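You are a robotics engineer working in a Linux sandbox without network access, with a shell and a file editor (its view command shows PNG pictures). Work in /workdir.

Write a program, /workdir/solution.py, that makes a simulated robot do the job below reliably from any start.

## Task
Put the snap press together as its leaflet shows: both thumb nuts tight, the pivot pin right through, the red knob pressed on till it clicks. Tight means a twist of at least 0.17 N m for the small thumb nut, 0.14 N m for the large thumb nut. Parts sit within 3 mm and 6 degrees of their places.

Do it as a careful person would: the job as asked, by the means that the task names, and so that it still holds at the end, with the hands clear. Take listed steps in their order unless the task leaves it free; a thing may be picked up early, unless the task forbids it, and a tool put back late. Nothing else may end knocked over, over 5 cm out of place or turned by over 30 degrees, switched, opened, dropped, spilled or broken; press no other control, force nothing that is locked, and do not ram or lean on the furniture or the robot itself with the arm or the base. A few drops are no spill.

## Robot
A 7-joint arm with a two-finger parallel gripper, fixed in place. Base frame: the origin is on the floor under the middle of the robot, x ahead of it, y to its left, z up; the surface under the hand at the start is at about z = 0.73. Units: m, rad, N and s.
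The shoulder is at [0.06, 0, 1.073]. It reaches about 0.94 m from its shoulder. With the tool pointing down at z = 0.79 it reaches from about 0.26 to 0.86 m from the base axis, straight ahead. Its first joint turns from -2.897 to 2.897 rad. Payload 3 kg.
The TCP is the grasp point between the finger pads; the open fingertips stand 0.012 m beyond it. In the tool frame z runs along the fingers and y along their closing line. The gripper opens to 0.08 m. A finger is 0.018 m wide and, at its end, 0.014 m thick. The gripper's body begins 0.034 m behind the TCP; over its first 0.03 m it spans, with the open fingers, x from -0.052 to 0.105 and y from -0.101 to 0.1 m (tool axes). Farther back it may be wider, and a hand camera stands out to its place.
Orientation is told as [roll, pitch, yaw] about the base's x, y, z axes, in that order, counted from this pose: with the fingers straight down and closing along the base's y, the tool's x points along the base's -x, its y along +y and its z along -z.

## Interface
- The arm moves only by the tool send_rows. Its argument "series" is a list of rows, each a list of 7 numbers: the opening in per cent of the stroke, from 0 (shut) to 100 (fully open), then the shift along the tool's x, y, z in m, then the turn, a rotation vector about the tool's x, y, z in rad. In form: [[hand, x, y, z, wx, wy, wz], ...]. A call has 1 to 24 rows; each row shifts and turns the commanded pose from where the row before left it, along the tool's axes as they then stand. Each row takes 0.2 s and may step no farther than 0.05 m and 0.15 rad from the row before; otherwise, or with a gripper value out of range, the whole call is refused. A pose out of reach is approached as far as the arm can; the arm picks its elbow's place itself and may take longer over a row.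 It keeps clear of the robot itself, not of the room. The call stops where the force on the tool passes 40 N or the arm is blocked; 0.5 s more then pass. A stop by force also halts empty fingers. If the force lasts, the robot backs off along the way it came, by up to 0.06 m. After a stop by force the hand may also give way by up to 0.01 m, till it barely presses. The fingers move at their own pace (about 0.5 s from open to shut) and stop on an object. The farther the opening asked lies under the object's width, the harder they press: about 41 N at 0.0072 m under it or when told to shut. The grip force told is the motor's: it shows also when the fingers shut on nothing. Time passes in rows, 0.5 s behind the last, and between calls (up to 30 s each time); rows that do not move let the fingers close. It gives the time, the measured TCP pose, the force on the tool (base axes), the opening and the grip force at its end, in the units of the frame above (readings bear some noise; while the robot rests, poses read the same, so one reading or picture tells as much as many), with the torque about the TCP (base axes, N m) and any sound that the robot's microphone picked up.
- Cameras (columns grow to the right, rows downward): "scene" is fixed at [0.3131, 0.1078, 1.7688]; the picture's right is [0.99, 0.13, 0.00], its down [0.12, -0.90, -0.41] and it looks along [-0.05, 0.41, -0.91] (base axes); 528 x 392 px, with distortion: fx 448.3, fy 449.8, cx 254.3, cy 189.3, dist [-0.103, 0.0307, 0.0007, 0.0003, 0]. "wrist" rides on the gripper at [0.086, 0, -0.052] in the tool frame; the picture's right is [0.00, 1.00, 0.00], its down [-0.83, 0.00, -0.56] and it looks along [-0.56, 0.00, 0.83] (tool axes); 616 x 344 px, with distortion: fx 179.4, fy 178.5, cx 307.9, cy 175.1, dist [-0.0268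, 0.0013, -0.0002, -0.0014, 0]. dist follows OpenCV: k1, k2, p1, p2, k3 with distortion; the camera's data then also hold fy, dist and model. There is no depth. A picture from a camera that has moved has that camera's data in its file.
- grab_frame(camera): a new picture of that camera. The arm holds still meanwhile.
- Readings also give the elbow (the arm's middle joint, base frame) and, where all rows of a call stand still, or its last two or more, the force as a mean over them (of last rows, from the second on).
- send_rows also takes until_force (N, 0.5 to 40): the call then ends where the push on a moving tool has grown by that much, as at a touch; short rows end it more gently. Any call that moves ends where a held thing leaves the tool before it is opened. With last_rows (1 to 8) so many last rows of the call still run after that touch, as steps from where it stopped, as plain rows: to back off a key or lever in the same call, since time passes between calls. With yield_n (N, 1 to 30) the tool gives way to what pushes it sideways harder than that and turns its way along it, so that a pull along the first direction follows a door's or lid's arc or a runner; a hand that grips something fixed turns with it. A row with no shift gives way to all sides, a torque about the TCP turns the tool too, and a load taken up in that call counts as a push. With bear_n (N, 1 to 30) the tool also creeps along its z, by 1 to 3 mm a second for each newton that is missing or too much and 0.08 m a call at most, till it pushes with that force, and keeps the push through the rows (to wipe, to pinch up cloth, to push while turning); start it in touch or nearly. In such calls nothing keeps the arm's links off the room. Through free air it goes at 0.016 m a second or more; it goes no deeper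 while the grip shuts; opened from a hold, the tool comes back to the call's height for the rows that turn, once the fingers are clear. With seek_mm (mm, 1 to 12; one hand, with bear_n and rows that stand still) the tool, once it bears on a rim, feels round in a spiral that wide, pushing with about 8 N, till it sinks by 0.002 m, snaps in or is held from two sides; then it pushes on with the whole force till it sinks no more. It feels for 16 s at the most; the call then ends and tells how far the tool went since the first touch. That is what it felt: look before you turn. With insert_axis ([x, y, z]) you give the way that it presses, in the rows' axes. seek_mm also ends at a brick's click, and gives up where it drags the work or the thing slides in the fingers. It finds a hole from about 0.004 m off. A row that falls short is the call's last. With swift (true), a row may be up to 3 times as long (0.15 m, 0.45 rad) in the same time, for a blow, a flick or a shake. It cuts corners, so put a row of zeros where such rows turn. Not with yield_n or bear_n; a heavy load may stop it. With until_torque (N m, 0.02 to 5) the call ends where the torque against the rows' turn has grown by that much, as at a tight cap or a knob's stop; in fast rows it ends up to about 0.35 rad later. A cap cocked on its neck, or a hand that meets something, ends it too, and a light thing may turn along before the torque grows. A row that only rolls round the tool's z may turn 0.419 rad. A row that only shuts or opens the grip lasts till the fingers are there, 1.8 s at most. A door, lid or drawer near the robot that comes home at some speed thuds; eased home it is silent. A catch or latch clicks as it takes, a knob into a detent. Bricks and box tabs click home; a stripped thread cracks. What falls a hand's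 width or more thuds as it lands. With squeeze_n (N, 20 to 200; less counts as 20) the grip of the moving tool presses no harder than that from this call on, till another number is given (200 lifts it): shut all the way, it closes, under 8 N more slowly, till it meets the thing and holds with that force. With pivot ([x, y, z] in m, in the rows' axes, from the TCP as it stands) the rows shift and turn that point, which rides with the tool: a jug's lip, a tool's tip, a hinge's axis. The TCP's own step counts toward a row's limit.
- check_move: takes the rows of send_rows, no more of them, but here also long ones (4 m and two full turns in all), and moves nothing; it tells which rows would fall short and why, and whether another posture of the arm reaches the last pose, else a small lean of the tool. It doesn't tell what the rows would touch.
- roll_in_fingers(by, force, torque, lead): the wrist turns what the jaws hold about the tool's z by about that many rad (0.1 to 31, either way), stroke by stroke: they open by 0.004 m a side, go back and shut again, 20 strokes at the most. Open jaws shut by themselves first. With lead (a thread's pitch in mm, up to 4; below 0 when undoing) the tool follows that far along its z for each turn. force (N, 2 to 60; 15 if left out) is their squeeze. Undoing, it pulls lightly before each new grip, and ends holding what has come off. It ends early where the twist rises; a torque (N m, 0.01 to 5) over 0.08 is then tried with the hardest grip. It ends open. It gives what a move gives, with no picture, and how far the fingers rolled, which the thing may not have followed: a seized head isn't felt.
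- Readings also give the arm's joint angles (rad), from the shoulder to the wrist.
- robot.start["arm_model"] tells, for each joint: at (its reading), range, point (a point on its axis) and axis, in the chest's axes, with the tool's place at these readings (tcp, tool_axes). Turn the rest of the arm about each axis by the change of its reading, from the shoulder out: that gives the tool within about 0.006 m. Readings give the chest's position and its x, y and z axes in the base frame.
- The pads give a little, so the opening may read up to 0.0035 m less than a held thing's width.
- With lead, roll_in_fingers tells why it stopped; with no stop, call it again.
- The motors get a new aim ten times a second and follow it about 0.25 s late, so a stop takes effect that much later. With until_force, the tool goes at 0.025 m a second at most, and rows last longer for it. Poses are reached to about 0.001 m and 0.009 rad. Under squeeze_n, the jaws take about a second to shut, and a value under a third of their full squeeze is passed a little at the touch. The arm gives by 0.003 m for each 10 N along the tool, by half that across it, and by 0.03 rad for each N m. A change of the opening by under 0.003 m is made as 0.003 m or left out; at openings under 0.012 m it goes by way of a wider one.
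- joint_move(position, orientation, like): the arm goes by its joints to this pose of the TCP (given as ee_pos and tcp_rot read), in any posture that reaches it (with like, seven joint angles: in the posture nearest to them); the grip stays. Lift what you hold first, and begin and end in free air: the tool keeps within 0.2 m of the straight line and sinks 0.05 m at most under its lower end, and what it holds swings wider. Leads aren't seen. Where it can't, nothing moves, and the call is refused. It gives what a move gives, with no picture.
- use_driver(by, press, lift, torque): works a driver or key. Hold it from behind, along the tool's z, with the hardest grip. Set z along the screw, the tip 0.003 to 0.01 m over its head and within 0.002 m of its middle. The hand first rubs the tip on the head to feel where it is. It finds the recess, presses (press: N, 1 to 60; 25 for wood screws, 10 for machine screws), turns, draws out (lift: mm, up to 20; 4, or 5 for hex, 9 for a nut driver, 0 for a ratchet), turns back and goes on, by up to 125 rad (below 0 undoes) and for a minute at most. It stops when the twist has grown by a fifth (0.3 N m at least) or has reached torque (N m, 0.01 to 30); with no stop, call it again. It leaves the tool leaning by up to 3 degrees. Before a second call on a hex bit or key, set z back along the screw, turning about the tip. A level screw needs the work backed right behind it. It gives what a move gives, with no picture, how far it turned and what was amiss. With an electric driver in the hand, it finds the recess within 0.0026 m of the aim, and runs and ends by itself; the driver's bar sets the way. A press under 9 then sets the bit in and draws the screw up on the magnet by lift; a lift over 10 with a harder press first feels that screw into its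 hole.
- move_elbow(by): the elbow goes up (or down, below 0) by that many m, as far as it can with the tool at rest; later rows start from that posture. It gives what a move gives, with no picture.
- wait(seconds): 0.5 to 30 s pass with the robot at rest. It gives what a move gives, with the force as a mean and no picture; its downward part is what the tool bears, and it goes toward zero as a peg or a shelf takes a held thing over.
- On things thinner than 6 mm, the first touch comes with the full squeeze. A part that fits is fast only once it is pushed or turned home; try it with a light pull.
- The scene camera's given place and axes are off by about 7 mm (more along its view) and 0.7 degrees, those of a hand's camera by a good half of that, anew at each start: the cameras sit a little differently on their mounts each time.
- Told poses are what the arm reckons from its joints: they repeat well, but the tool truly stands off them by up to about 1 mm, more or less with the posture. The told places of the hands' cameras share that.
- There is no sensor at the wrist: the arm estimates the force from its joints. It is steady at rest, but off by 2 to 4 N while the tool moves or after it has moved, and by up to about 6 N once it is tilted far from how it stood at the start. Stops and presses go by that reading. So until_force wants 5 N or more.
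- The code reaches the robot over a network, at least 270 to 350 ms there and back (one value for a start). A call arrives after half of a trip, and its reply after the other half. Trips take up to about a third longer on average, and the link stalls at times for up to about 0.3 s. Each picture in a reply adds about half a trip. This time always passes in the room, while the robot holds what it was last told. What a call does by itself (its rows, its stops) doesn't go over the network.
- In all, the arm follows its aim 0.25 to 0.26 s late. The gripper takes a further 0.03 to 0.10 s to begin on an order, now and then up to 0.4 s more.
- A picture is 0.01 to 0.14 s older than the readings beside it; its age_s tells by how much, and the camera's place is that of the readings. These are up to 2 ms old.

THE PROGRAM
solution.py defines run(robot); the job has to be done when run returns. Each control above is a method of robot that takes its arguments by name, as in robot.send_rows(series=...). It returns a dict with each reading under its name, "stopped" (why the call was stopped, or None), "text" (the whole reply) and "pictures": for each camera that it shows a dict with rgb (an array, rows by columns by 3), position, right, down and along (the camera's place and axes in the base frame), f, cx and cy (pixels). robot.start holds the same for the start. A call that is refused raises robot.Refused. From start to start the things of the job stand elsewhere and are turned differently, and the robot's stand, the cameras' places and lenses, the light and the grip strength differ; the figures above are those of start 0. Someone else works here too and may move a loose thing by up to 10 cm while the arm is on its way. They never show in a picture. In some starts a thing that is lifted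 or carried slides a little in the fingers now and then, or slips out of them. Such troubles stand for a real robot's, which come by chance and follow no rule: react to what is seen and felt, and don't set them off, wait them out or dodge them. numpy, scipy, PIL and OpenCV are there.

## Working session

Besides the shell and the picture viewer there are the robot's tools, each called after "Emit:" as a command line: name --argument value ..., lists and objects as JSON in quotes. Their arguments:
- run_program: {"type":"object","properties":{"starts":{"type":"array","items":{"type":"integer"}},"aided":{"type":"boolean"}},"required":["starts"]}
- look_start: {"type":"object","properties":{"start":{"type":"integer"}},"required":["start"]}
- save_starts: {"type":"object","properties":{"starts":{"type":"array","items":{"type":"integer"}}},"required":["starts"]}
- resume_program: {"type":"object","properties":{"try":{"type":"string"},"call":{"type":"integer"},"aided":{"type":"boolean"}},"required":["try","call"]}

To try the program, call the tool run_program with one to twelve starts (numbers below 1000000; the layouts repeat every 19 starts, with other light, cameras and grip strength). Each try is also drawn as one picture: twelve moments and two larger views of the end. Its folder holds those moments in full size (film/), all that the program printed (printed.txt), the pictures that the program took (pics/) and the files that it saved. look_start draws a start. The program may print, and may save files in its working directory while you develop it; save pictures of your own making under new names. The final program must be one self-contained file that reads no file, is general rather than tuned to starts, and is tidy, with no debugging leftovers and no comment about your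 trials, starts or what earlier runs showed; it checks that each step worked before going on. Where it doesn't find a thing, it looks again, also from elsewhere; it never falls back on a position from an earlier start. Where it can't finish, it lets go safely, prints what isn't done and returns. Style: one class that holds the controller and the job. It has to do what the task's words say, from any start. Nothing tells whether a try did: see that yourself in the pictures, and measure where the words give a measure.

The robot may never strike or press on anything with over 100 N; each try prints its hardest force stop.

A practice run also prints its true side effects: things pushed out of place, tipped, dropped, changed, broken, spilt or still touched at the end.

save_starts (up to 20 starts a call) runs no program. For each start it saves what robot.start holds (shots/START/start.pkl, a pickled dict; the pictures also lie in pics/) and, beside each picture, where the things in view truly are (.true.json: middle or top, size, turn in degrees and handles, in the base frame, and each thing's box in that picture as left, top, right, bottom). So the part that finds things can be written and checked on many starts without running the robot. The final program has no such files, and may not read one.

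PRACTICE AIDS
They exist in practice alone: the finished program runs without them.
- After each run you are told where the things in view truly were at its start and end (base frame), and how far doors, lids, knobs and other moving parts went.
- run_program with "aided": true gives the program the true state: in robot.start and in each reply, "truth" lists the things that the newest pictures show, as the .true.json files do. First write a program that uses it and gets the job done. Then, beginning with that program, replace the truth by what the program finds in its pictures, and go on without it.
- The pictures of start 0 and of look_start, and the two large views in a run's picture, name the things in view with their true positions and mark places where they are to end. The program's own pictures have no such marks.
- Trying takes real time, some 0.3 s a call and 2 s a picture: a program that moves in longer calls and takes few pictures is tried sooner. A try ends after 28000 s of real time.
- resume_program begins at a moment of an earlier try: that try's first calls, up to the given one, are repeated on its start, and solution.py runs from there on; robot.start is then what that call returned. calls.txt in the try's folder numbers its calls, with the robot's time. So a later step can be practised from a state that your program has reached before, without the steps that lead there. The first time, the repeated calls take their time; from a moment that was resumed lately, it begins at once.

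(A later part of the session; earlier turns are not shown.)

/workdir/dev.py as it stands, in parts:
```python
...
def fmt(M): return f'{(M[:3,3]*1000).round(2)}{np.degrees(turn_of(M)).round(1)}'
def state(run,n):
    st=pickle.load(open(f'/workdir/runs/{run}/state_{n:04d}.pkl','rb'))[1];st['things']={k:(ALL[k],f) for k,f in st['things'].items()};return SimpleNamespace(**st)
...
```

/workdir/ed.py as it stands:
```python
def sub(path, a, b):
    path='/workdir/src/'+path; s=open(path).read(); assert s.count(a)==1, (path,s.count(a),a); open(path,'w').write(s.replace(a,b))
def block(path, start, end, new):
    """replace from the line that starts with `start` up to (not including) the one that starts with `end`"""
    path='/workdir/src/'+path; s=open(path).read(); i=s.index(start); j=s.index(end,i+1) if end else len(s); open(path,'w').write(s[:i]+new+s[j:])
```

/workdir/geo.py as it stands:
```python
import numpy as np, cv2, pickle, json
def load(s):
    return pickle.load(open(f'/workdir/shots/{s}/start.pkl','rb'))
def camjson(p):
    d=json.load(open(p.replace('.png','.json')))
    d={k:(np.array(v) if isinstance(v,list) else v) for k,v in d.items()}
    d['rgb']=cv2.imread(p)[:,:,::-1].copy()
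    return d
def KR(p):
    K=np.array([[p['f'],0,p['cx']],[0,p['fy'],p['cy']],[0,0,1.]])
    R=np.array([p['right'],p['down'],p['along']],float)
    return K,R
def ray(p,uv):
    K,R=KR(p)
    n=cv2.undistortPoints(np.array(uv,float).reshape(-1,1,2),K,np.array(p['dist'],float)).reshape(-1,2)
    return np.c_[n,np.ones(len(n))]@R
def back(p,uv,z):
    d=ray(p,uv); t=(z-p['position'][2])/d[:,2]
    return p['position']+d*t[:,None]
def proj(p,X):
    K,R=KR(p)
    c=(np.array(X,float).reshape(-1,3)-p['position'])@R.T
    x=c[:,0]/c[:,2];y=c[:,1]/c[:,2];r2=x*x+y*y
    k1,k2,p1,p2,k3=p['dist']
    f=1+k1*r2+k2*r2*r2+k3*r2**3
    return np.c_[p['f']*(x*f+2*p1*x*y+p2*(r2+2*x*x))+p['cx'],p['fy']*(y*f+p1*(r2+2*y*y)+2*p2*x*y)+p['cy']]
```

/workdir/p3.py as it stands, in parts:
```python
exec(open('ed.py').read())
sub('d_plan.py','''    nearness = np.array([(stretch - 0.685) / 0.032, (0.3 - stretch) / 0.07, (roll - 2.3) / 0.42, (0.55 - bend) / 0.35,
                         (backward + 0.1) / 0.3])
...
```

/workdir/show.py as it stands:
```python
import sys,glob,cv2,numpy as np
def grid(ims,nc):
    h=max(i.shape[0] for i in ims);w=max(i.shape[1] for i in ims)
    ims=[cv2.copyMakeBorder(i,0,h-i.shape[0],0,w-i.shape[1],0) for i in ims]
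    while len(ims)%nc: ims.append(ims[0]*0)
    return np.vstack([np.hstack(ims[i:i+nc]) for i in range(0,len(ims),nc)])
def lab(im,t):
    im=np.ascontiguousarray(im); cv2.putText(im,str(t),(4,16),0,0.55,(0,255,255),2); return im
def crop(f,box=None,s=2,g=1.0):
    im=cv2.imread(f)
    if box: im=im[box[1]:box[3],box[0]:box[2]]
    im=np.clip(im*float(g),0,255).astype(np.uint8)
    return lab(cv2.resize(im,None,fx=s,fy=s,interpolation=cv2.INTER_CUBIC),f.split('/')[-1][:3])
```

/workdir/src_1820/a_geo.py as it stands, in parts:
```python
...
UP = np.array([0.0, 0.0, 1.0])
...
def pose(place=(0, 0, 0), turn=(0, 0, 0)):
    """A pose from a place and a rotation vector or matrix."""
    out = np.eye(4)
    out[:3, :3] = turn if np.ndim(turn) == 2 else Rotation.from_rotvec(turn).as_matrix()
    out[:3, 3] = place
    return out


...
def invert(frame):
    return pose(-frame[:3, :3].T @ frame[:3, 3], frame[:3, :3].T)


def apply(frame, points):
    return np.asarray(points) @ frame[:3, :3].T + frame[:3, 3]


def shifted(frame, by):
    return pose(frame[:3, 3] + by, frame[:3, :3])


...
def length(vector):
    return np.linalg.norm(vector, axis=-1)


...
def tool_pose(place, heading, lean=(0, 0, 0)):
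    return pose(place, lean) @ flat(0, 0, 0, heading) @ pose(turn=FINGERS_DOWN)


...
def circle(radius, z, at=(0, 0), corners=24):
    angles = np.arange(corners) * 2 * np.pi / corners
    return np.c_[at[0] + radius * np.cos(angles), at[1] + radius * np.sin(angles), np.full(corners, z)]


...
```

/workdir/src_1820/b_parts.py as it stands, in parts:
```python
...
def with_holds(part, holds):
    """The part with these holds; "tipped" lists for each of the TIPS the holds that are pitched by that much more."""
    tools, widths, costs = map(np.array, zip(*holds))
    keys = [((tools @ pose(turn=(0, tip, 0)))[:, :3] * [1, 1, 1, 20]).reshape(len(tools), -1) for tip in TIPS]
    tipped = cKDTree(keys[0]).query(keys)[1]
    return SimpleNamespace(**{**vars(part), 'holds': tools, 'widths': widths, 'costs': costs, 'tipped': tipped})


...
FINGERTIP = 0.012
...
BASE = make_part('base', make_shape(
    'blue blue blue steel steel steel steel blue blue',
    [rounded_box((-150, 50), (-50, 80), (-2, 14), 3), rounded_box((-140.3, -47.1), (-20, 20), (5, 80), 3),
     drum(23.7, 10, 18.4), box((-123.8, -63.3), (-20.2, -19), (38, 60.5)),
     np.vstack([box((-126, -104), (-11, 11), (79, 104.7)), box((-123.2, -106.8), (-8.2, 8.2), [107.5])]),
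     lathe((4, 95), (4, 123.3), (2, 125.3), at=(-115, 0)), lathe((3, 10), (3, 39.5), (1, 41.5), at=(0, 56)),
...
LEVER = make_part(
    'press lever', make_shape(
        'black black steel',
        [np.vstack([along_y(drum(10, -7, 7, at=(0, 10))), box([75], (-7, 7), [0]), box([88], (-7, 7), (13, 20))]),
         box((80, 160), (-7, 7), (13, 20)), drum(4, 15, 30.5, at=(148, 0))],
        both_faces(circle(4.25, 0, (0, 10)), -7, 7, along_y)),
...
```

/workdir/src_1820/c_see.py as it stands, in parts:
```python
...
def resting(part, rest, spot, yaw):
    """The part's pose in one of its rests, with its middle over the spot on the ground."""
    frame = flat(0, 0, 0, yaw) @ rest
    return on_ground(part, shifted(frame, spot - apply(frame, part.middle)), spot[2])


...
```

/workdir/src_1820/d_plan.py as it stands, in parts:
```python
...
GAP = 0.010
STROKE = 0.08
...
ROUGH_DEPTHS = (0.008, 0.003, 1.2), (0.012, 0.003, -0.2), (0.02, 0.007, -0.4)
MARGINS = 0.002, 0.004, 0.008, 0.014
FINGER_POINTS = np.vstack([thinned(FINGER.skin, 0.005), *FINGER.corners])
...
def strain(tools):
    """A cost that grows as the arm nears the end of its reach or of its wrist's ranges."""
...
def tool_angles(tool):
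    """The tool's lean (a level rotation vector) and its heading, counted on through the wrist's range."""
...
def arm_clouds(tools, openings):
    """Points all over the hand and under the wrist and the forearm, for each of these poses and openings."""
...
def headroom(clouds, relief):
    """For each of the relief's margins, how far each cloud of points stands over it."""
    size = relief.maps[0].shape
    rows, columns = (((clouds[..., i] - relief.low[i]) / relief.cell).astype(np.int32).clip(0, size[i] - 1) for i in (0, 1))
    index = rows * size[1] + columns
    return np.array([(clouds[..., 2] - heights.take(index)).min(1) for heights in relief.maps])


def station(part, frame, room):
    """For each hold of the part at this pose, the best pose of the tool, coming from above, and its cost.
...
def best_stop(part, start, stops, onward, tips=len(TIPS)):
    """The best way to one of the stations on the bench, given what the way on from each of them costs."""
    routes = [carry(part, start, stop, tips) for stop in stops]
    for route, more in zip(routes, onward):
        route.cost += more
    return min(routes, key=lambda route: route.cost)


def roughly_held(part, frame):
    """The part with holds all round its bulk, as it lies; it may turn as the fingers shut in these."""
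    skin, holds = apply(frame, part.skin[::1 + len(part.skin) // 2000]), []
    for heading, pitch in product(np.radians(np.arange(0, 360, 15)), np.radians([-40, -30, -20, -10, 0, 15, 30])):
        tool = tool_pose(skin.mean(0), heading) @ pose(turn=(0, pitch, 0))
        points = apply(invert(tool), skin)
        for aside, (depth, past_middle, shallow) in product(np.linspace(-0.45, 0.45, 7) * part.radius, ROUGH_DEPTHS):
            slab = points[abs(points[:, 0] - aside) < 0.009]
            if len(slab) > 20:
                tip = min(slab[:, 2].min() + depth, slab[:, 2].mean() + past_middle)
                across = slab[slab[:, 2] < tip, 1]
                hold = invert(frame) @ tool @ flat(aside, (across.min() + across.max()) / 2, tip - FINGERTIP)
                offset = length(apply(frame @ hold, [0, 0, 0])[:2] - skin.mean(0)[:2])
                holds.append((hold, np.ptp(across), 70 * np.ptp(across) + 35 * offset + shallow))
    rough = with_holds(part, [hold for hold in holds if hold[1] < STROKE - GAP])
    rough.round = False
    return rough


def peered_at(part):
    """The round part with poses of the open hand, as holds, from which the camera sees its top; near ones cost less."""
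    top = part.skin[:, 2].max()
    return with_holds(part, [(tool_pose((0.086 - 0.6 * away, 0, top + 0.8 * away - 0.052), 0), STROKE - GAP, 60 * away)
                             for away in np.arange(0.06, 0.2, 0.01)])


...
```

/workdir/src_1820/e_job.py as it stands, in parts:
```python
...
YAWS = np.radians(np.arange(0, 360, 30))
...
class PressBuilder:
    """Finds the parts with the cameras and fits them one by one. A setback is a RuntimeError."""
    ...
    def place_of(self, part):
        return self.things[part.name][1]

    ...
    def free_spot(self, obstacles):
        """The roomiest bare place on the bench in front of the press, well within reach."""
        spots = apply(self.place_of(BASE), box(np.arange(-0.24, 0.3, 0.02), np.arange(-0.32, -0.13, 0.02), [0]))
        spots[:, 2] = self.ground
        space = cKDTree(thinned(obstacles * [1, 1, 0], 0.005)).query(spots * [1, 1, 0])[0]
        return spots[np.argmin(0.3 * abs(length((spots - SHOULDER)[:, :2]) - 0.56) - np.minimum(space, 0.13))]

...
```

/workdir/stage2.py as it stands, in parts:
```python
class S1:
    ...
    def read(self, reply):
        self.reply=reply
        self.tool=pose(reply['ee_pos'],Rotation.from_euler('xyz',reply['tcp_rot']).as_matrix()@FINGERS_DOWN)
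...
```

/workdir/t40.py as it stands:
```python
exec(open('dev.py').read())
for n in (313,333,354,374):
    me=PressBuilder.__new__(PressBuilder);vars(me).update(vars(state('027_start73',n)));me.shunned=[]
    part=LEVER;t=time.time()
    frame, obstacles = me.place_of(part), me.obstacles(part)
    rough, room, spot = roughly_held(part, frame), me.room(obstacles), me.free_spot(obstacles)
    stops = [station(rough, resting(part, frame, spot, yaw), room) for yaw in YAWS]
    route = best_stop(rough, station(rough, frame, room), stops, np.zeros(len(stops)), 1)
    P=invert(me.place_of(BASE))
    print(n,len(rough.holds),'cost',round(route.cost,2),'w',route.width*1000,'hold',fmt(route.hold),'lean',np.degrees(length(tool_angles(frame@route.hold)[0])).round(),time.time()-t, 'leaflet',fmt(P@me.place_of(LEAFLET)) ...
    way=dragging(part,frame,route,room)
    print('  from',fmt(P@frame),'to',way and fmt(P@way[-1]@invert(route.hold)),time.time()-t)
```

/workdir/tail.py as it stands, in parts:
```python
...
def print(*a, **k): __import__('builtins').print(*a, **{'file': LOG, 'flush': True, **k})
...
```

```bash
cd /workdir && sed -i "s#'src/#'#g" p5.py && python3 p5.py && python3 t40.py
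```

```text
313 4300 cost 5.87 w 7.596109709118782 hold [147.34  -2.8   35.13][-97.2 130.9  17.1] lean 20.0 3.839404821395874 leaflet [66.71  6.22  0.  ][-0.   0.   0.2] [ 0.07 -0.    0.01]
  from [118.92 121.64  -0.44][-0.   0.   1.9] to [] 4.798625469207764
333 4309 cost 5.93 w 7.759236101708256 hold [148.13  -5.73  34.09][-118.   115.    20.8] lean 20.0 3.963902235031128 leaflet [66.71  6.22  0.  ][-0.   0.   0.2] [ 0.07 -0.    0.01]
  from [124.6  131.93  -0.53][-0.  -0.  -1.5] to [] 4.970570087432861
354 4256 cost 6.92 w 6.811262925708217 hold [151.69  -9.6   34.5 ][ 149.  -100.9   -0. ] lean 0.0 3.712552785873413 leaflet [66.71  6.22  0.  ][-0.   0.   0.2] [ 0.07 -0.    0.01]
  from [-137.89   97.69   -0.75][-0.  -0.   8.3] to [] 4.6512181758880615Traceback (most recent call last):
  File "/workdir/t40.py", line 5, in <module>
    frame, obstacles = me.place_of(part), me.obstacles(part)
                       ~~~~~~~~~~~^^^^^^
  File "/workdir/src/e_job.py", line 42, in place_of
    return self.things[part.name][1]
           ~~~~~~~~~~~^^^^^^^^^^^
KeyError: 'press lever'
```

```bash
cd /workdir && cat > t41.py <<'EOF'
exec(open('dev.py').read())
n=313
me=PressBuilder.__new__(PressBuilder);vars(me).update(vars(state('027_start73',n)));me.shunned=[]
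part=LEVER
frame, obstacles = me.place_of(part), me.obstacles(part)
rough, room, spot = roughly_held(part, frame), me.room(obstacles), me.free_spot(obstacles)
P=invert(me.place_of(BASE))
st=station(rough,frame,room);c=rough.costs+st.costs
for i in np.argsort(c)[:12]: print(round(c[i],2),round(rough.costs[i],2),round(rough.widths[i]*1000),fmt(rough.holds[i]),np.degrees(length(tool_angles(st.tools[i])[0])).round())
good=[i for i in range(len(c)) if abs(rough.widths[i]-0.014)<0.001 and rough.holds[i][0,3]>0.11]
print(len(good))
for i in good[:40:2]:
    T=st.tools[i];cl=arm_clouds([T],0.024);h=headroom(cl,room)[:,0]
    print(round(c[i],2),fmt(rough.holds[i]),'strain',strain(T[None]).round(1),'room',h*1000,'wall',(cl[0]@room.walls[:3]+room.walls[3]).min().round(3))
im=np.full((700,900,3),255,np.uint8)
def px(p): return int(450+p[0]*1000),int(400-p[1]*1000)
for p in apply(P,obstacles): cv2.circle(im,px(p),1,(int(min(255,p[2]*3000)),0,255-int(min(255,p[2]*3000))),-1)
for p in apply(P@frame,part.skin): cv2.circle(im,px(p),1,(0,160,0),-1)
cv2.imwrite('tmp.png',im)
EOF
python3 t41.py
```

```text
5.37 4.42 8 [147.34  -2.8   35.13][-97.2 130.9  17.1] 20.0
5.75 4.43 8 [147.28   2.73  38.43][-123.8   98.2   33.2] 30.0
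5.76 4.46 8 [148.11   2.52  37.07][-114.4  118.1   20.2] 20.0
5.82 4.45 8 [147.99  -1.22  36.62][-108.5  112.    29. ] 30.0
6.01 4.55 8 [150.46   3.89  38.15][-140.9  -78.4  -37.8] 30.0
6.17 3.58 14 [155.9    6.77  28.93][-140.9  -78.4  -37.8] 30.0
6.35 4.51 28 [148.88  -3.8   30.58][-137.7   82.5   36.9] 30.0
6.47 4.83 39 [142.39   1.49  23.05][-140.9  -78.4  -37.8] 30.0
6.48 4.04 35 [81.57 -1.6  27.74][-149.9   64.9   40.1] 30.0
6.74 4.5 40 [55.68 -2.03 26.72][-155.9   67.5   27.5] 20.0
6.75 5.67 51 [135.38  -5.84  30.93][-130.1  103.2   22.9] 20.0
6.76 4.04 35 [81.57 -1.6  27.74][ -60.3 -139.2  -16.1] 30.0
156
56.43 [155.9    6.77  28.93][-74.2 133.3  19.9] strain [0.4] room [-26.71 -27.63 -29.76 -31.72] wall 0.18
55.2 [155.57  -8.85  29.44][-130.8   78.4   47.6] strain [0.2] room [-9.15 -9.15 -9.15 -9.15] wall 0.203
55.26 [157.58  -0.45  31.26][-162.2   24.    59. ] strain [50.] room [-24.34 -24.34 -24.34 -24.34] wall 0.146
55.63 [168.17  -3.06  20.07][-168.    24.9   45. ] strain [50.] room [-17.12 -17.81 -17.81 -17.81] wall 0.146
54.4 [135.07  -1.28  32.39][174.4 -25.8  23. ] strain [50.] room [ 18.59  13.16 -18.3  -51.06] wall 0.131
52.36 [114.97  -0.09  25.17][-168.5    2.7   61.3] strain [50.] room [-13.42 -13.42 -13.42 -13.42] wall 0.143
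52.89 [136.06  -0.04  30.07][-168.5    2.7   61.3] strain [50.] room [ -8.53  -8.53  -8.53 -19.25] wall 0.142
53.67 [152.78  -0.08  29.77][-168.5    2.7   61.3] strain [50.] room [ -8.83 -15.32 -15.32 -22.24] wall 0.141
55.44 [163.11  -0.26  21.87][-168.5    2.7   61.3] strain [50.] room [-16.73 -20.54 -23.49 -30.14] wall 0.141
53.71 [159.43  -0.17  17.47][-168.5    2.7   61.3] strain [50.] room [-21.12 -21.12 -27.88 -34.53] wall 0.141
52.63 [122.2   -0.1   24.07][-173.4    2.8   46.4] strain [50.] room [3.19 3.19 3.19 3.19] wall 0.142
53.01 [139.46  -0.09  27.96][-173.4    2.8   46.4] strain [50.] room [ 7.08  7.08  7.08 -3.05] wall 0.142
53.76 [154.93  -0.09  28.76][-173.4    2.8   46.4] strain [50.] room [ 4.86  2.36 -0.14 -5.32] wall 0.141
55.52 [165.54  -0.3   21.14][-173.4    2.8   46.4] strain [50.] room [ -2.75  -5.26  -7.76 -12.94] wall 0.141
53.85 [163.54  -0.24  17.68][-173.4    2.8   46.4] strain [50.] room [ -6.22  -6.91  -8.99 -16.4 ] wall 0.141
52.42 [116.41  -0.07  24.47][-176.9    2.8   31.2] strain [50.] room [ 10.23  10.23 -60.94 -83.56] wall 0.142
54.32 [130.94  -0.04  26.37][-176.9    2.8   31.2] strain [50.] room [12.13 12.13 12.13 12.13] wall 0.142
52.66 [129.14  -0.01  21.42][-176.9    2.8   31.2] strain [50.] room [7.18 7.18 7.18 7.18] wall 0.142
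53.19 [144.2   -0.09  24.79][-176.9    2.8   31.2] strain [50.] room [10.55 10.55 10.55  9.17] wall 0.142
53.63 [156.78  -0.15  21.34][-176.9    2.8   31.2] strain [50.] room [7.1  7.1  7.1  5.72] wall 0.141
```

View /workdir/tmp.png

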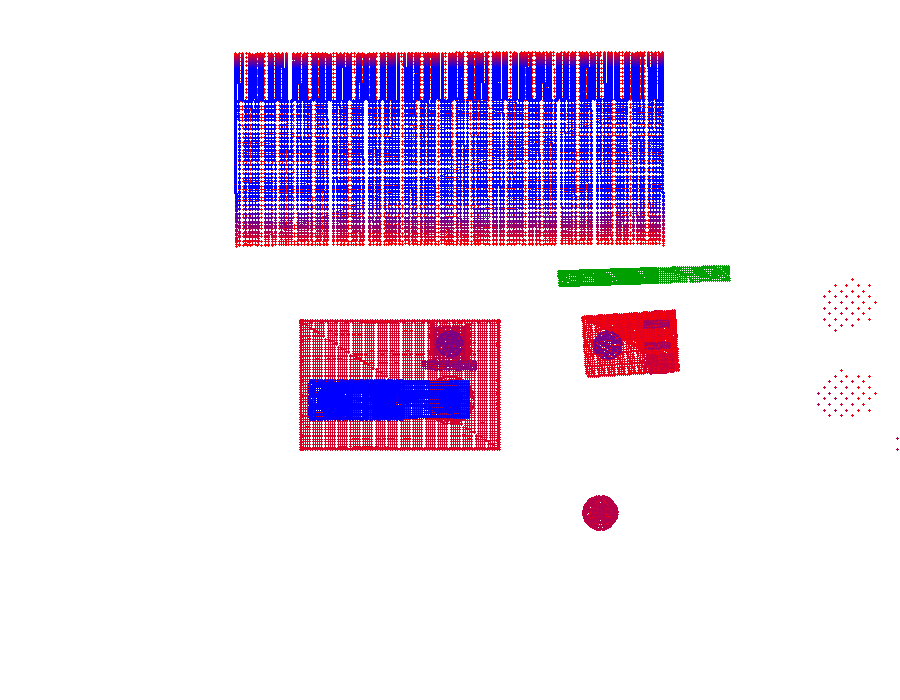

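```bash
cd /workdir && cp src_1820/*.py src/ && cat > p5.py <<'EOF'
exec(open('ed.py').read())
sub('d_plan.py', "MARGINS = 0.002,", "ROUGH_LEANS = np.radians([*product([0], (-40, -30, -20, -10, 0, 15, 30)), *product((-20, 20), (-15, 0, 15))])\nMARGINS = 0.002,")
block('d_plan.py', 'def roughly_held(part, frame):', 'def peered_at(part):', '''def roughly_held(part, frame):
    """The part with holds all round its bulk, as it lies; it may turn as the fingers shut in these."""
    skin, holds = apply(frame, part.skin[::1 + len(part.skin) // 2000]), []
    middle = skin.mean(0)
    lengthwise = np.linalg.eigh(np.cov(skin[:, :2].T))[1][:, 1]
    for heading, (roll, pitch) in product(np.arctan2(*lengthwise[::-1]) + np.radians(np.arange(0, 360, 15)), ROUGH_LEANS):
        tool = tool_pose(middle, heading) @ pose(turn=(roll, 0, 0)) @ pose(turn=(0, pitch, 0))
        points = apply(invert(tool), skin)
        for aside, (depth, past_middle, shallow) in product(np.linspace(-0.9, 0.9, 13) * part.radius, ROUGH_DEPTHS):
            slab = points[abs(points[:, 0] - aside) < 0.009]
            if len(slab) > 20:
                tip = min(slab[:, 2].min() + depth, slab[:, 2].mean() + past_middle)
                across = slab[slab[:, 2] < tip, 1]
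                hold = shifted(tool, tool[:3, :3] @ (aside, (across.min() + across.max()) / 2, tip - FINGERTIP))
                overhang = (middle - apply(hold, FINGERTIP * UP))[:2]
                twist, pry = length(overhang), abs(overhang @ tool[:2, 1])
                holds.append((invert(frame) @ hold, np.ptp(across), 70 * np.ptp(across) + 35 * twist + 120 * pry + shallow))
    rough = with_holds(part, [hold for hold in holds if hold[1] < STROKE - GAP])
    rough.round = False
    return rough


''')
EOF
python3 p5.py; cat > t40.py <<'EOF'
exec(open('dev.py').read())
for n in (313,333,354):
    me=PressBuilder.__new__(PressBuilder);vars(me).update(vars(state('027_start73',n)));me.shunned=[]
    part=LEVER;t=time.time()
    frame, obstacles = me.place_of(part), me.obstacles(part)
    rough, room, spot = roughly_held(part, frame), me.room(obstacles), me.free_spot(obstacles)
    stops = [station(rough, resting(part, frame, spot, yaw), room) for yaw in YAWS]
    st=station(rough, frame, room)
    route = best_stop(rough, st, stops, np.zeros(len(stops)), 1)
    P=invert(me.place_of(BASE))
    print(n,len(rough.holds),'cost',round(route.cost,2),'w',route.width*1000,'hold',fmt(route.hold),'lean',np.degrees(length(tool_angles(frame@route.hold)[0])).round(),time.time()-t)
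    c=rough.costs+st.costs
    for i in np.argsort(c)[:10]: print('   ',round(c[i],2),round(rough.costs[i],2),round(rough.widths[i]*1000),(rough.holds[i][:3,3]*1000).round(),'y',rough.holds[i][:3,1],'z',rough.holds[i][:3,2])
EOF
python3 t40.py
```

```text
313 8474 cost 7.07 w 39.25667724696624 hold [74.37 -1.48 22.88][-157.2   65.1   27.7] lean 20.0 6.442747592926025
    6.57 2.8 39 [74. -1. 23.] y [-0.71 -0.71 -0.  ] z [-0.24  0.24 -0.94]
    6.86 3.03 13 [136.  -5.  29.] y [ 0.   -0.94 -0.34] z [-0.    0.34 -0.94]
    6.87 3.03 13 [136.  -5.  29.] y [-0.    0.94  0.34] z [-0.    0.34 -0.94]
    6.99 4.47 33 [81. -2. 28.] y [-0.71 -0.71 -0.  ] z [-0.35  0.35 -0.87]
    7.02 4.21 37 [76. -2. 27.] y [-0.71 -0.71 -0.  ] z [-0.24  0.24 -0.94]
    7.23 4.47 33 [81. -2. 28.] y [0.71 0.71 0.  ] z [-0.35  0.35 -0.87]
    7.35 4.71 40 [55. -2. 23.] y [-0.71 -0.71 -0.  ] z [-0.24  0.24 -0.94]
    7.47 3.57 15 [149.  -4.  30.] y [ 0.   -0.94 -0.34] z [-0.    0.34 -0.94]
    7.47 3.57 15 [149.  -4.  30.] y [-0.    0.94  0.34] z [-0.    0.34 -0.94]
    7.84 5.31 35 [82. -2. 27.] y [ 0.71 -0.71  0.  ] z [ 0.35  0.35 -0.87]
333 8474 cost 8.44 w 33.248828059676995 hold [81.02 -1.92 27.85][-151.3   62.6   40.5] lean 30.0 7.568533897399902
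    6.98 3.03 13 [136.  -5.  29.] y [ 0.   -0.94 -0.34] z [-0.    0.34 -0.94]
    6.99 3.03 13 [136.  -5.  29.] y [-0.    0.94  0.34] z [-0.    0.34 -0.94]
    7.32 4.47 33 [81. -2. 28.] y [-0.71 -0.71  0.  ] z [-0.35  0.35 -0.87]
    7.53 4.47 33 [81. -2. 28.] y [ 0.71  0.71 -0.  ] z [-0.35  0.35 -0.87]
    7.63 3.57 15 [149.  -4.  30.] y [ 0.   -0.94 -0.34] z [-0.    0.34 -0.94]
    7.64 3.57 15 [149.  -4.  30.] y [-0.    0.94  0.34] z [-0.    0.34 -0.94]
    8.09 3.62 15 [147.  -4.  30.] y [ 0.   -0.94 -0.34] z [ 0.26  0.33 -0.91]
    8.15 3.62 15 [147.  -4.  30.] y [-0.    0.94  0.34] z [ 0.26  0.33 -0.91]
    8.22 4.42 9 [136.  -7.  33.] y [-0.    0.94  0.34] z [-0.    0.34 -0.94]
    8.26 3.67 16 [149.  -2.  23.] y [ 0.   -0.94 -0.34] z [-0.    0.34 -0.94]
354 8474 cost 16.08 w 15.375364582223995 hold [149.86  -5.36  34.56][  24.7 -158.8  -25.3] lean 25.0 8.49911904335022
    12.4 7.36 15 [150.  -5.  35.] y [-0.24  0.91  0.34] z [-0.34  0.25 -0.91]
    12.4 7.36 15 [150.  -5.  35.] y [ 0.24 -0.91 -0.34] z [-0.34  0.25 -0.91]
    13.0 7.73 17 [129.  -6.  28.] y [-0.47  0.81  0.34] z [-0.39  0.16 -0.91]
    13.29 7.94 16 [147.  -7.  32.] y [-0.47  0.81  0.34] z [-0.39  0.16 -0.91]
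    16.92 13.47 8 [149.  -6.  35.] y [-0.97 -0.26  0.  ] z [-0. -0. -1.]
    17.49 12.28 30 [-3.  3. 26.] y [0.81 0.47 0.34] z [ 0.3   0.17 -0.94]
    50.58 0.58 14 [71.  0. 15.] y [ 0. -1.  0.] z [-0. -0. -1.]
    50.58 0.58 14 [71.  0. 15.] y [-0.  1. -0.] z [-0. -0. -1.]
    50.64 0.64 14 [70.  0. 15.] y [-0.  1. -0.] z [ 0.17 -0.   -0.98]
    50.64 0.64 14 [71.  0. 15.] y [ 0. -1.  0.] z [-0.17 -0.   -0.98]
```

```bash
cd /workdir && cat > p6.py <<'EOF'
exec(open('ed.py').read())
block('d_plan.py', "                across = slab[", "    rough = with_holds(", '''                along, across = slab[slab[:, 2] < tip, :2].T
                hold = shifted(tool, tool[:3, :3] @ (aside, (across.min() + across.max()) / 2, tip - FINGERTIP))
                overhang = (middle - apply(hold, FINGERTIP * UP))[:2]
                twist, pry = length(overhang), abs(overhang @ tool[:2, 1])
                swing = part.radius * abs((along - along.mean()) @ across) / (len(along) * along.var() + 1e-6)
                cost = 70 * (np.ptp(across) + swing) + 35 * twist + 120 * pry + shallow
                holds.append((invert(frame) @ hold, np.ptp(across), cost))
''')
EOF
python3 p6.py; python3 t40.py
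```

```text
313 8474 cost 10.63 w 12.611949439128134 hold [135.64  -4.73  29.11][ -0.1 177.3  31.2] lean 20.0 7.856558799743652
    7.21 3.38 13 [136.  -5.  29.] y [ 0.   -0.94 -0.34] z [-0.    0.34 -0.94]
    7.21 3.38 13 [136.  -5.  29.] y [-0.    0.94  0.34] z [-0.    0.34 -0.94]
    7.59 3.69 15 [149.  -4.  30.] y [ 0.   -0.94 -0.34] z [-0.    0.34 -0.94]
    7.59 3.69 15 [149.  -4.  30.] y [-0.    0.94  0.34] z [-0.    0.34 -0.94]
    7.97 3.7 16 [149.  -2.  23.] y [ 0.   -0.94 -0.34] z [-0.    0.34 -0.94]
    7.97 3.7 16 [149.  -2.  23.] y [-0.    0.94  0.34] z [-0.    0.34 -0.94]
    8.15 3.2 15 [136.  -2.  22.] y [ 0.   -0.94 -0.34] z [-0.    0.34 -0.94]
    8.16 3.2 15 [136.  -2.  22.] y [-0.    0.94  0.34] z [-0.    0.34 -0.94]
    8.76 4.39 15 [147.  -4.  30.] y [ 0.   -0.94 -0.34] z [ 0.26  0.33 -0.91]
    8.78 4.39 15 [147.  -4.  30.] y [-0.    0.94  0.34] z [ 0.26  0.33 -0.91]
333 8474 cost 10.74 w 12.610814424895311 hold [135.64  -4.73  29.11][   0.1 -177.3  -31.3] lean 20.0 8.93676495552063
    7.32 3.38 13 [136.  -5.  29.] y [ 0.   -0.94 -0.34] z [-0.    0.34 -0.94]
    7.33 3.38 13 [136.  -5.  29.] y [-0.    0.94  0.34] z [-0.    0.34 -0.94]
    7.75 3.69 15 [149.  -4.  30.] y [ 0.   -0.94 -0.34] z [-0.    0.34 -0.94]
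    7.75 3.69 15 [149.  -4.  30.] y [-0.    0.94  0.34] z [-0.    0.34 -0.94]
    8.28 3.7 16 [149.  -2.  23.] y [ 0.   -0.94 -0.34] z [-0.    0.34 -0.94]
    8.29 3.7 16 [149.  -2.  23.] y [-0.    0.94  0.34] z [-0.    0.34 -0.94]
    8.38 3.2 15 [136.  -2.  22.] y [ 0.   -0.94 -0.34] z [-0.    0.34 -0.94]
    8.39 3.2 15 [136.  -2.  22.] y [-0.    0.94  0.34] z [-0.    0.34 -0.94]
    8.87 4.39 15 [147.  -4.  30.] y [ 0.   -0.94 -0.34] z [ 0.26  0.33 -0.91]
    8.93 4.39 15 [147.  -4.  30.] y [-0.    0.94  0.34] z [ 0.26  0.33 -0.91]
354 8474 cost 18.25 w 15.375364582223995 hold [149.86  -5.36  34.56][  24.7 -158.8  -25.3] lean 25.0 8.043428182601929
    14.57 9.53 15 [150.  -5.  35.] y [-0.24  0.91  0.34] z [-0.34  0.25 -0.91]
    14.57 9.53 15 [150.  -5.  35.] y [ 0.24 -0.91 -0.34] z [-0.34  0.25 -0.91]
    14.72 9.36 16 [147.  -7.  32.] y [-0.47  0.81  0.34] z [-0.39  0.16 -0.91]
    15.12 9.85 17 [129.  -6.  28.] y [-0.47  0.81  0.34] z [-0.39  0.16 -0.91]
    18.73 13.53 30 [-3.  3. 26.] y [0.81 0.47 0.34] z [ 0.3   0.17 -0.94]
    20.74 17.29 8 [149.  -6.  35.] y [-0.97 -0.26  0.  ] z [-0. -0. -1.]
    50.64 0.64 14 [71.  0. 15.] y [ 0. -1.  0.] z [-0.17 -0.   -0.98]
    50.67 0.67 14 [70.  0. 15.] y [-0.  1. -0.] z [ 0.17 -0.   -0.98]
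    50.73 0.73 14 [70. -0. 15.] y [-0.  1. -0.] z [ 0.34  0.   -0.94]
    50.78 0.78 14 [70.  0. 15.] y [ 0. -1.  0.] z [ 0.26  0.   -0.97]
```

```bash
cd /workdir && python3 - <<'EOF'
exec(open('ed.py').read())
sub('d_plan.py', "35 * twist + 120 * pry + shallow", "(0.55 * twist + 1.5 * pry) / depth + shallow")
EOF
python3 t40.py | grep -v '^    [1-9][0-9]' | head -14; cat x1.py; python3 mk.py x1.py runs/027_start73/state_0313.pkl; sed -n 310,316p runs/027_start73/calls.txt | cut -c1-150
```

```text
313 8474 cost 10.9 w 16.198432821013853 hold [148.63  -2.2   23.49][ -0.1 177.3  31.2] lean 20.0 12.233629941940308
    7.3 3.03 16 [149.  -2.  23.] y [ 0.   -0.94 -0.34] z [-0.    0.34 -0.94]
    7.31 3.03 16 [149.  -2.  23.] y [-0.    0.94  0.34] z [-0.    0.34 -0.94]
    7.58 2.62 15 [136.  -2.  22.] y [ 0.   -0.94 -0.34] z [-0.    0.34 -0.94]
    7.59 2.62 15 [136.  -2.  22.] y [-0.    0.94  0.34] z [-0.    0.34 -0.94]
    7.91 4.08 13 [136.  -5.  29.] y [ 0.   -0.94 -0.34] z [-0.    0.34 -0.94]
    7.92 4.08 13 [136.  -5.  29.] y [-0.    0.94  0.34] z [-0.    0.34 -0.94]
    8.43 4.54 15 [149.  -4.  30.] y [ 0.   -0.94 -0.34] z [-0.    0.34 -0.94]
    8.44 4.54 15 [149.  -4.  30.] y [-0.    0.94  0.34] z [-0.    0.34 -0.94]
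    9.62 5.25 15 [147.  -4.  30.] y [ 0.   -0.94 -0.34] z [ 0.26  0.33 -0.91]
    9.63 5.25 15 [147.  -4.  30.] y [-0.    0.94  0.34] z [ 0.26  0.33 -0.91]
333 8474 cost 11.21 w 16.19844202234355 hold [148.63  -2.2   23.49][   0.1 -177.3  -31.3] lean 20.0 11.603826999664307
    7.62 3.03 16 [149.  -2.  23.] y [ 0.   -0.94 -0.34] z [-0.    0.34 -0.94]
    7.63 3.03 16 [149.  -2.  23.] y [-0.    0.94  0.34] z [-0.    0.34 -0.94]
def run(robot):
    me = begin(robot)
    try: me.build()
    finally: save(me, 'end')
310 710.8 s send_rows
311 712.4 s send_rows
312 713.8 s wait
313 714.1 s grab_frame
314 726.9 s send_rows
315 728.2 s wait
316 728.5 s grab_frame
```

Emit:
resume_program --try "027_start73" --call 313

```text
start 73: the program ran to its end; ended at 1372 s after 275 calls; force stops 0; side effects: none; picture: runs/028_start73/film.png
truly, at the start (base frame, m): die holder middle [0.248, 0.508, 0.74], turned 13.0 degrees; lower die middle [0.514, 0.412, 0.741], turned 48.0 degrees; hem guide middle [0.294, 0.616, 0.743], turned 162.0 degrees; press head middle [0.158, 0.609, 0.774], turned -37.0 degrees; return spring middle [0.644, 0.475, 0.743], turned 32.0 degrees; press ram middle [0.53, 0.632, 0.772], turned 139.0 degrees; press lever middle [0.748, 0.453, 0.745], turned -43.0 degrees; pivot pin middle [0.711, 0.396, 0.76], turned -41.0 degrees; small thumb nut middle [0.405, 0.441, 0.739], turned 87.0 degrees; large thumb nut middle [0.372, 0.383, 0.739], turned -6.0 degrees; palm knob middle [0.55, 0.316, 0.743], turned -168.0 degrees
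truly, at the end (base frame, m): die holder middle [0.523, 0.503, 0.754], turned -61.0 degrees; hem guide middle [0.56, 0.539, 0.757], turned -45.0 degrees; press head middle [0.481, 0.545, 0.855], turned -45.0 degrees; return spring middle [0.525, 0.502, 0.85], turned 25.0 degrees; press ram middle [0.524, 0.502, 0.833], turned 79.0 degrees; press lever middle [0.535, 0.49, 0.889], turned -45.0 degrees; pivot pin middle [0.478, 0.539, 0.886], turned 134.0 degrees; small thumb nut middle [0.563, 0.542, 0.765], turned -83.0 degrees; large thumb nut middle [0.442, 0.583, 0.847], turned 39.0 degrees; palm knob middle [0.586, 0.437, 0.905], turned -123.0 degrees; tool stand middle [0.7, 0.379, 0.753], turned -42.0 degrees; snap press leaflet middle [0.672, 0.745, 0.863], turned -45.0 degrees; cone seat middle [0.808, 0.225, 0.735], turned -45.0 degrees; cone seat middle [0.871, 0.288, 0.735], turned -45.0 degrees
```

```bash
cd /workdir && grep -E '^==|^Setback|^The press|^Not' runs/028_start73/log.txt | cut -c1-120| head -60; sed -n 1,60p runs/028_start73/log.txt | cut -c1-200
```

```text
== fit press lever state 313
== fetch press lever state 313
Setback: the press lever slipped out of the fingers
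== recover  state 324
== find press lever state 326
== fit press lever state 335
== fetch press lever state 335
Setback: the press lever is not gripped as meant
== recover  state 343
== find press lever state 345
== fit press lever state 355
== fetch press lever state 355
== find press lever state 373
== park press lever  state 383
== roll_over press lever  state 401
Setback: the press lever is not gripped as meant
== recover  state 409
== find press lever state 411
== fit press lever state 421
== roll_over press lever  state 421
Setback: the press lever is not gripped as meant
== recover  state 429
== find press lever state 431
== fit press lever state 441
== roll_over press lever  state 441
Setback: the press lever is not gripped as meant
== recover  state 449
== find press lever state 451
== fit press lever state 461
== park press lever  state 461
== roll_over press lever  state 477
== fit pivot pin state 513
Setback: the pivot pin is not where it was
== recover  state 516
== find pivot pin state 521
== fit pivot pin state 530
== push_through pivot pin state 553
== fit palm knob state 558
== press_on  state 576
The press is put together.
== end state 588
== fit press lever state 313
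 plan press lever: cost 50.01 w14 hold [58.  0. 17.] goal [-59.86   0.05 146.95][-0.   1.7  0.1] lean 2 heading 90 (0.1s)
 parking press lever: cost 50.09 w14 hold [57.33  0.   17.63] goal [-273.08 -127.01   -0.42][ -0.  -0. -45.] lean 5 heading -315 (1.6s)
 plan press lever pivot pin: cost 50.01 w14 hold [58.  0. 17.] goal [-59.86   0.05 146.95][-0.   1.7  0.1] lean 2 heading 90 (0.1s)
 parking press lever pivot pin: cost 50.09 w14 hold [57.33  0.   17.63] goal [-273.08 -127.01   -0.42][ -0.  -0. -45.] lean 5 heading -315 (2.0s)
 parking press lever: cost 50.09 w14 hold [57.33  0.   17.63] goal [-273.08 -127.01   -0.42][ -0.  -0. -45.] lean 5 heading -315 (2.2s)
== fetch press lever state 313
  #314 t735 24  p=[218.49 102.04  85.24] F=[ 1.2 -0.4 -1.7] Tz=-0.04 w=26.1/0  
  #315 t737 7  p=[267.76 124.77  64.83] F=[ 0.5  0.8 -1.5] Tz=-0.12 w=26.1/0  
    fit press lever s=0.79 d(tool)=[-0.52  0.6   0.16] r=[ 0.  0. -0.] -> [119.41 122.27  -0.39][-0.   0.   1.9]
    colour 0.41
    track press lever
  #318 t740 2  p=[267.83 125.39  48.83] F=[-0.1 -0.3 -1.1] Tz=0.05 w=26.1/0  
  #319 t742 7 {'until_force': 7} p=[268.33 125.31  23.33] F=[ 0.1 -0.4 -1.2] Tz=0.15 w=26.1/0  
    advance -> 0.3
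    fit press lever s=0.81 d(tool)=[ 0.04 -0.01 -0.16] r=[ 0.  -0.   0.1] -> [119.37 122.29  -0.23][-0.1  0.   1.8]
    colour 0.14
    track press lever
  #322 t746 3  p=[268.18 125.31  23.33] F=[-0.7 -0.4 -1.1] Tz=0.11 w=14.7/44  
  #323 t747 3  p=[267.97 125.54  52.63] F=[ 1.3 -0.6 -4.8] Tz=-0.03 w=14.6/44  
  #324 t750 24  p=[199.41  91.88 147.25] F=[ 1.1  0.2 -2.1] Tz=0.09 w=0.0/33 stopped in row 6: the held thing left the tool; the commanded pose is now the measured one 
 !! fetch press lever the press lever slipped out of the fingers
 !! fit press lever the press lever slipped out of the fingers
 !! work  the press lever slipped out of the fingers
Setback: the press lever slipped out of the fingers
== recover  state 324
  #325 t751 3  p=[199.55  91.88 147.25] F=[ 0.9  0.1 -2. ] Tz=0.09 w=0.0/33  
  #326 t753 4  p=[198.7   91.77 197.25] F=[ 1.5 -1.1 -2.3] Tz=0.06 w=0.0/33  
== find press lever state 326
  #327 t756 10  p=[125.5   30.03 154.69] F=[ 0.3  0.4 -1.6] Tz=0.06 w=79.8/0  
  #330 t762 19  p=[125.07  30.91 204.69] F=[ 2.2  0.4 -1.2] Tz=0.02 w=79.8/0  
  #333 t769 19  p=[125.14  31.09 156.19] F=[1.3 0.6 0.3] Tz=0.14 w=79.8/0  
    colour 0.67
    search press lever 2.26 [113.56 113.18   6.15][88.9 20.  19.8] 2.1s
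    rummage press lever 2.47 [107.45 110.37   6.15][89.  19.9 19.7] 7.9s
== fit press lever state 335
 plan press lever: cost 50.01 w14 hold [58.  0. 17.] goal [-59.86   0.05 146.95][-0.   1.7  0.1] lean 2 heading 90 (0.1s)
 parking press lever: cost 50.09 w14 hold [57.33  0.   17.63] goal [-273.08 -127.01   -0.42][ -0.  -0. -45.] lean 5 heading -315 (1.4s)
 plan press lever pivot pin: cost 50.01 w14 hold [58.  0. 17.] goal [-59.86   0.05 146.95][-0.   1.7  0.1] lean 2 heading 90 (0.1s)
 parking press lever pivot pin: cost 50.09 w14 hold [57.33  0.   17.63] goal [-273.08 -127.01   -0.42][ -0.  -0. -45.] lean 5 heading -315 (1.4s)
 parking press lever: cost 50.09 w14 hold [57.33  0.   17.63] goal [-273.08 -127.01   -0.42][ -0.  -0. -45.] lean 5 heading -315 (1.4s)
== fetch press lever state 335
  #336 t794 11  p=[102.12  88.63  55.35] F=[ 1.5 -0.2 -1.4] Tz=0.14 w=24.0/0  
    fit press lever s=0.88 d(tool)=[-0.17  0.49 -0.19] r=[-0.5 -0.6  0.2] -> [107.66 110.18   6.58][88.2 19.9 19.4]
    colour 0.58
    track press lever
  #339 t797 1  p=[101.76  88.84  41.25] F=[ 0.8  0.1 -2. ] Tz=0.10 w=24.0/0  
  #340 t799 7 {'until_force': 7} p=[102.26  88.18  15.85] F=[ 2.   0.8 -1.8] Tz=0.08 w=24.0/0  
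    advance -> -0.2
    fit press lever s=0.89 d(tool)=[ 0.12 -0.02 -0.43] r=[-0.3  0.2 -0.1] -> [107.75 110.16   6.62][88.1 19.7 19.7]
    colour 0.03
    track press lever
  #343 t803 3  p=[102.33  88.26  15.95] F=[ 2.   1.1 -2.1] Tz=0.15 w=0.0/34  
 !! fetch press lever the press lever is not gripped as meant
 !! fit press lever the press lever is not gripped as meant
 !! work  the press lever is not gripped as meant
Setback: the press lever is not gripped as meant
== recover  state 343
  #344 t804 3  p=[102.33  88.26  16.05] F=[ 2.   1.1 -2.1] Tz=0.15 w=0.0/34  
  #345 t806 4  p=[102.26  88.5   66.55] F=[ 0.6  0.3 -1.7] Tz=0.02 w=0.0/34  
```

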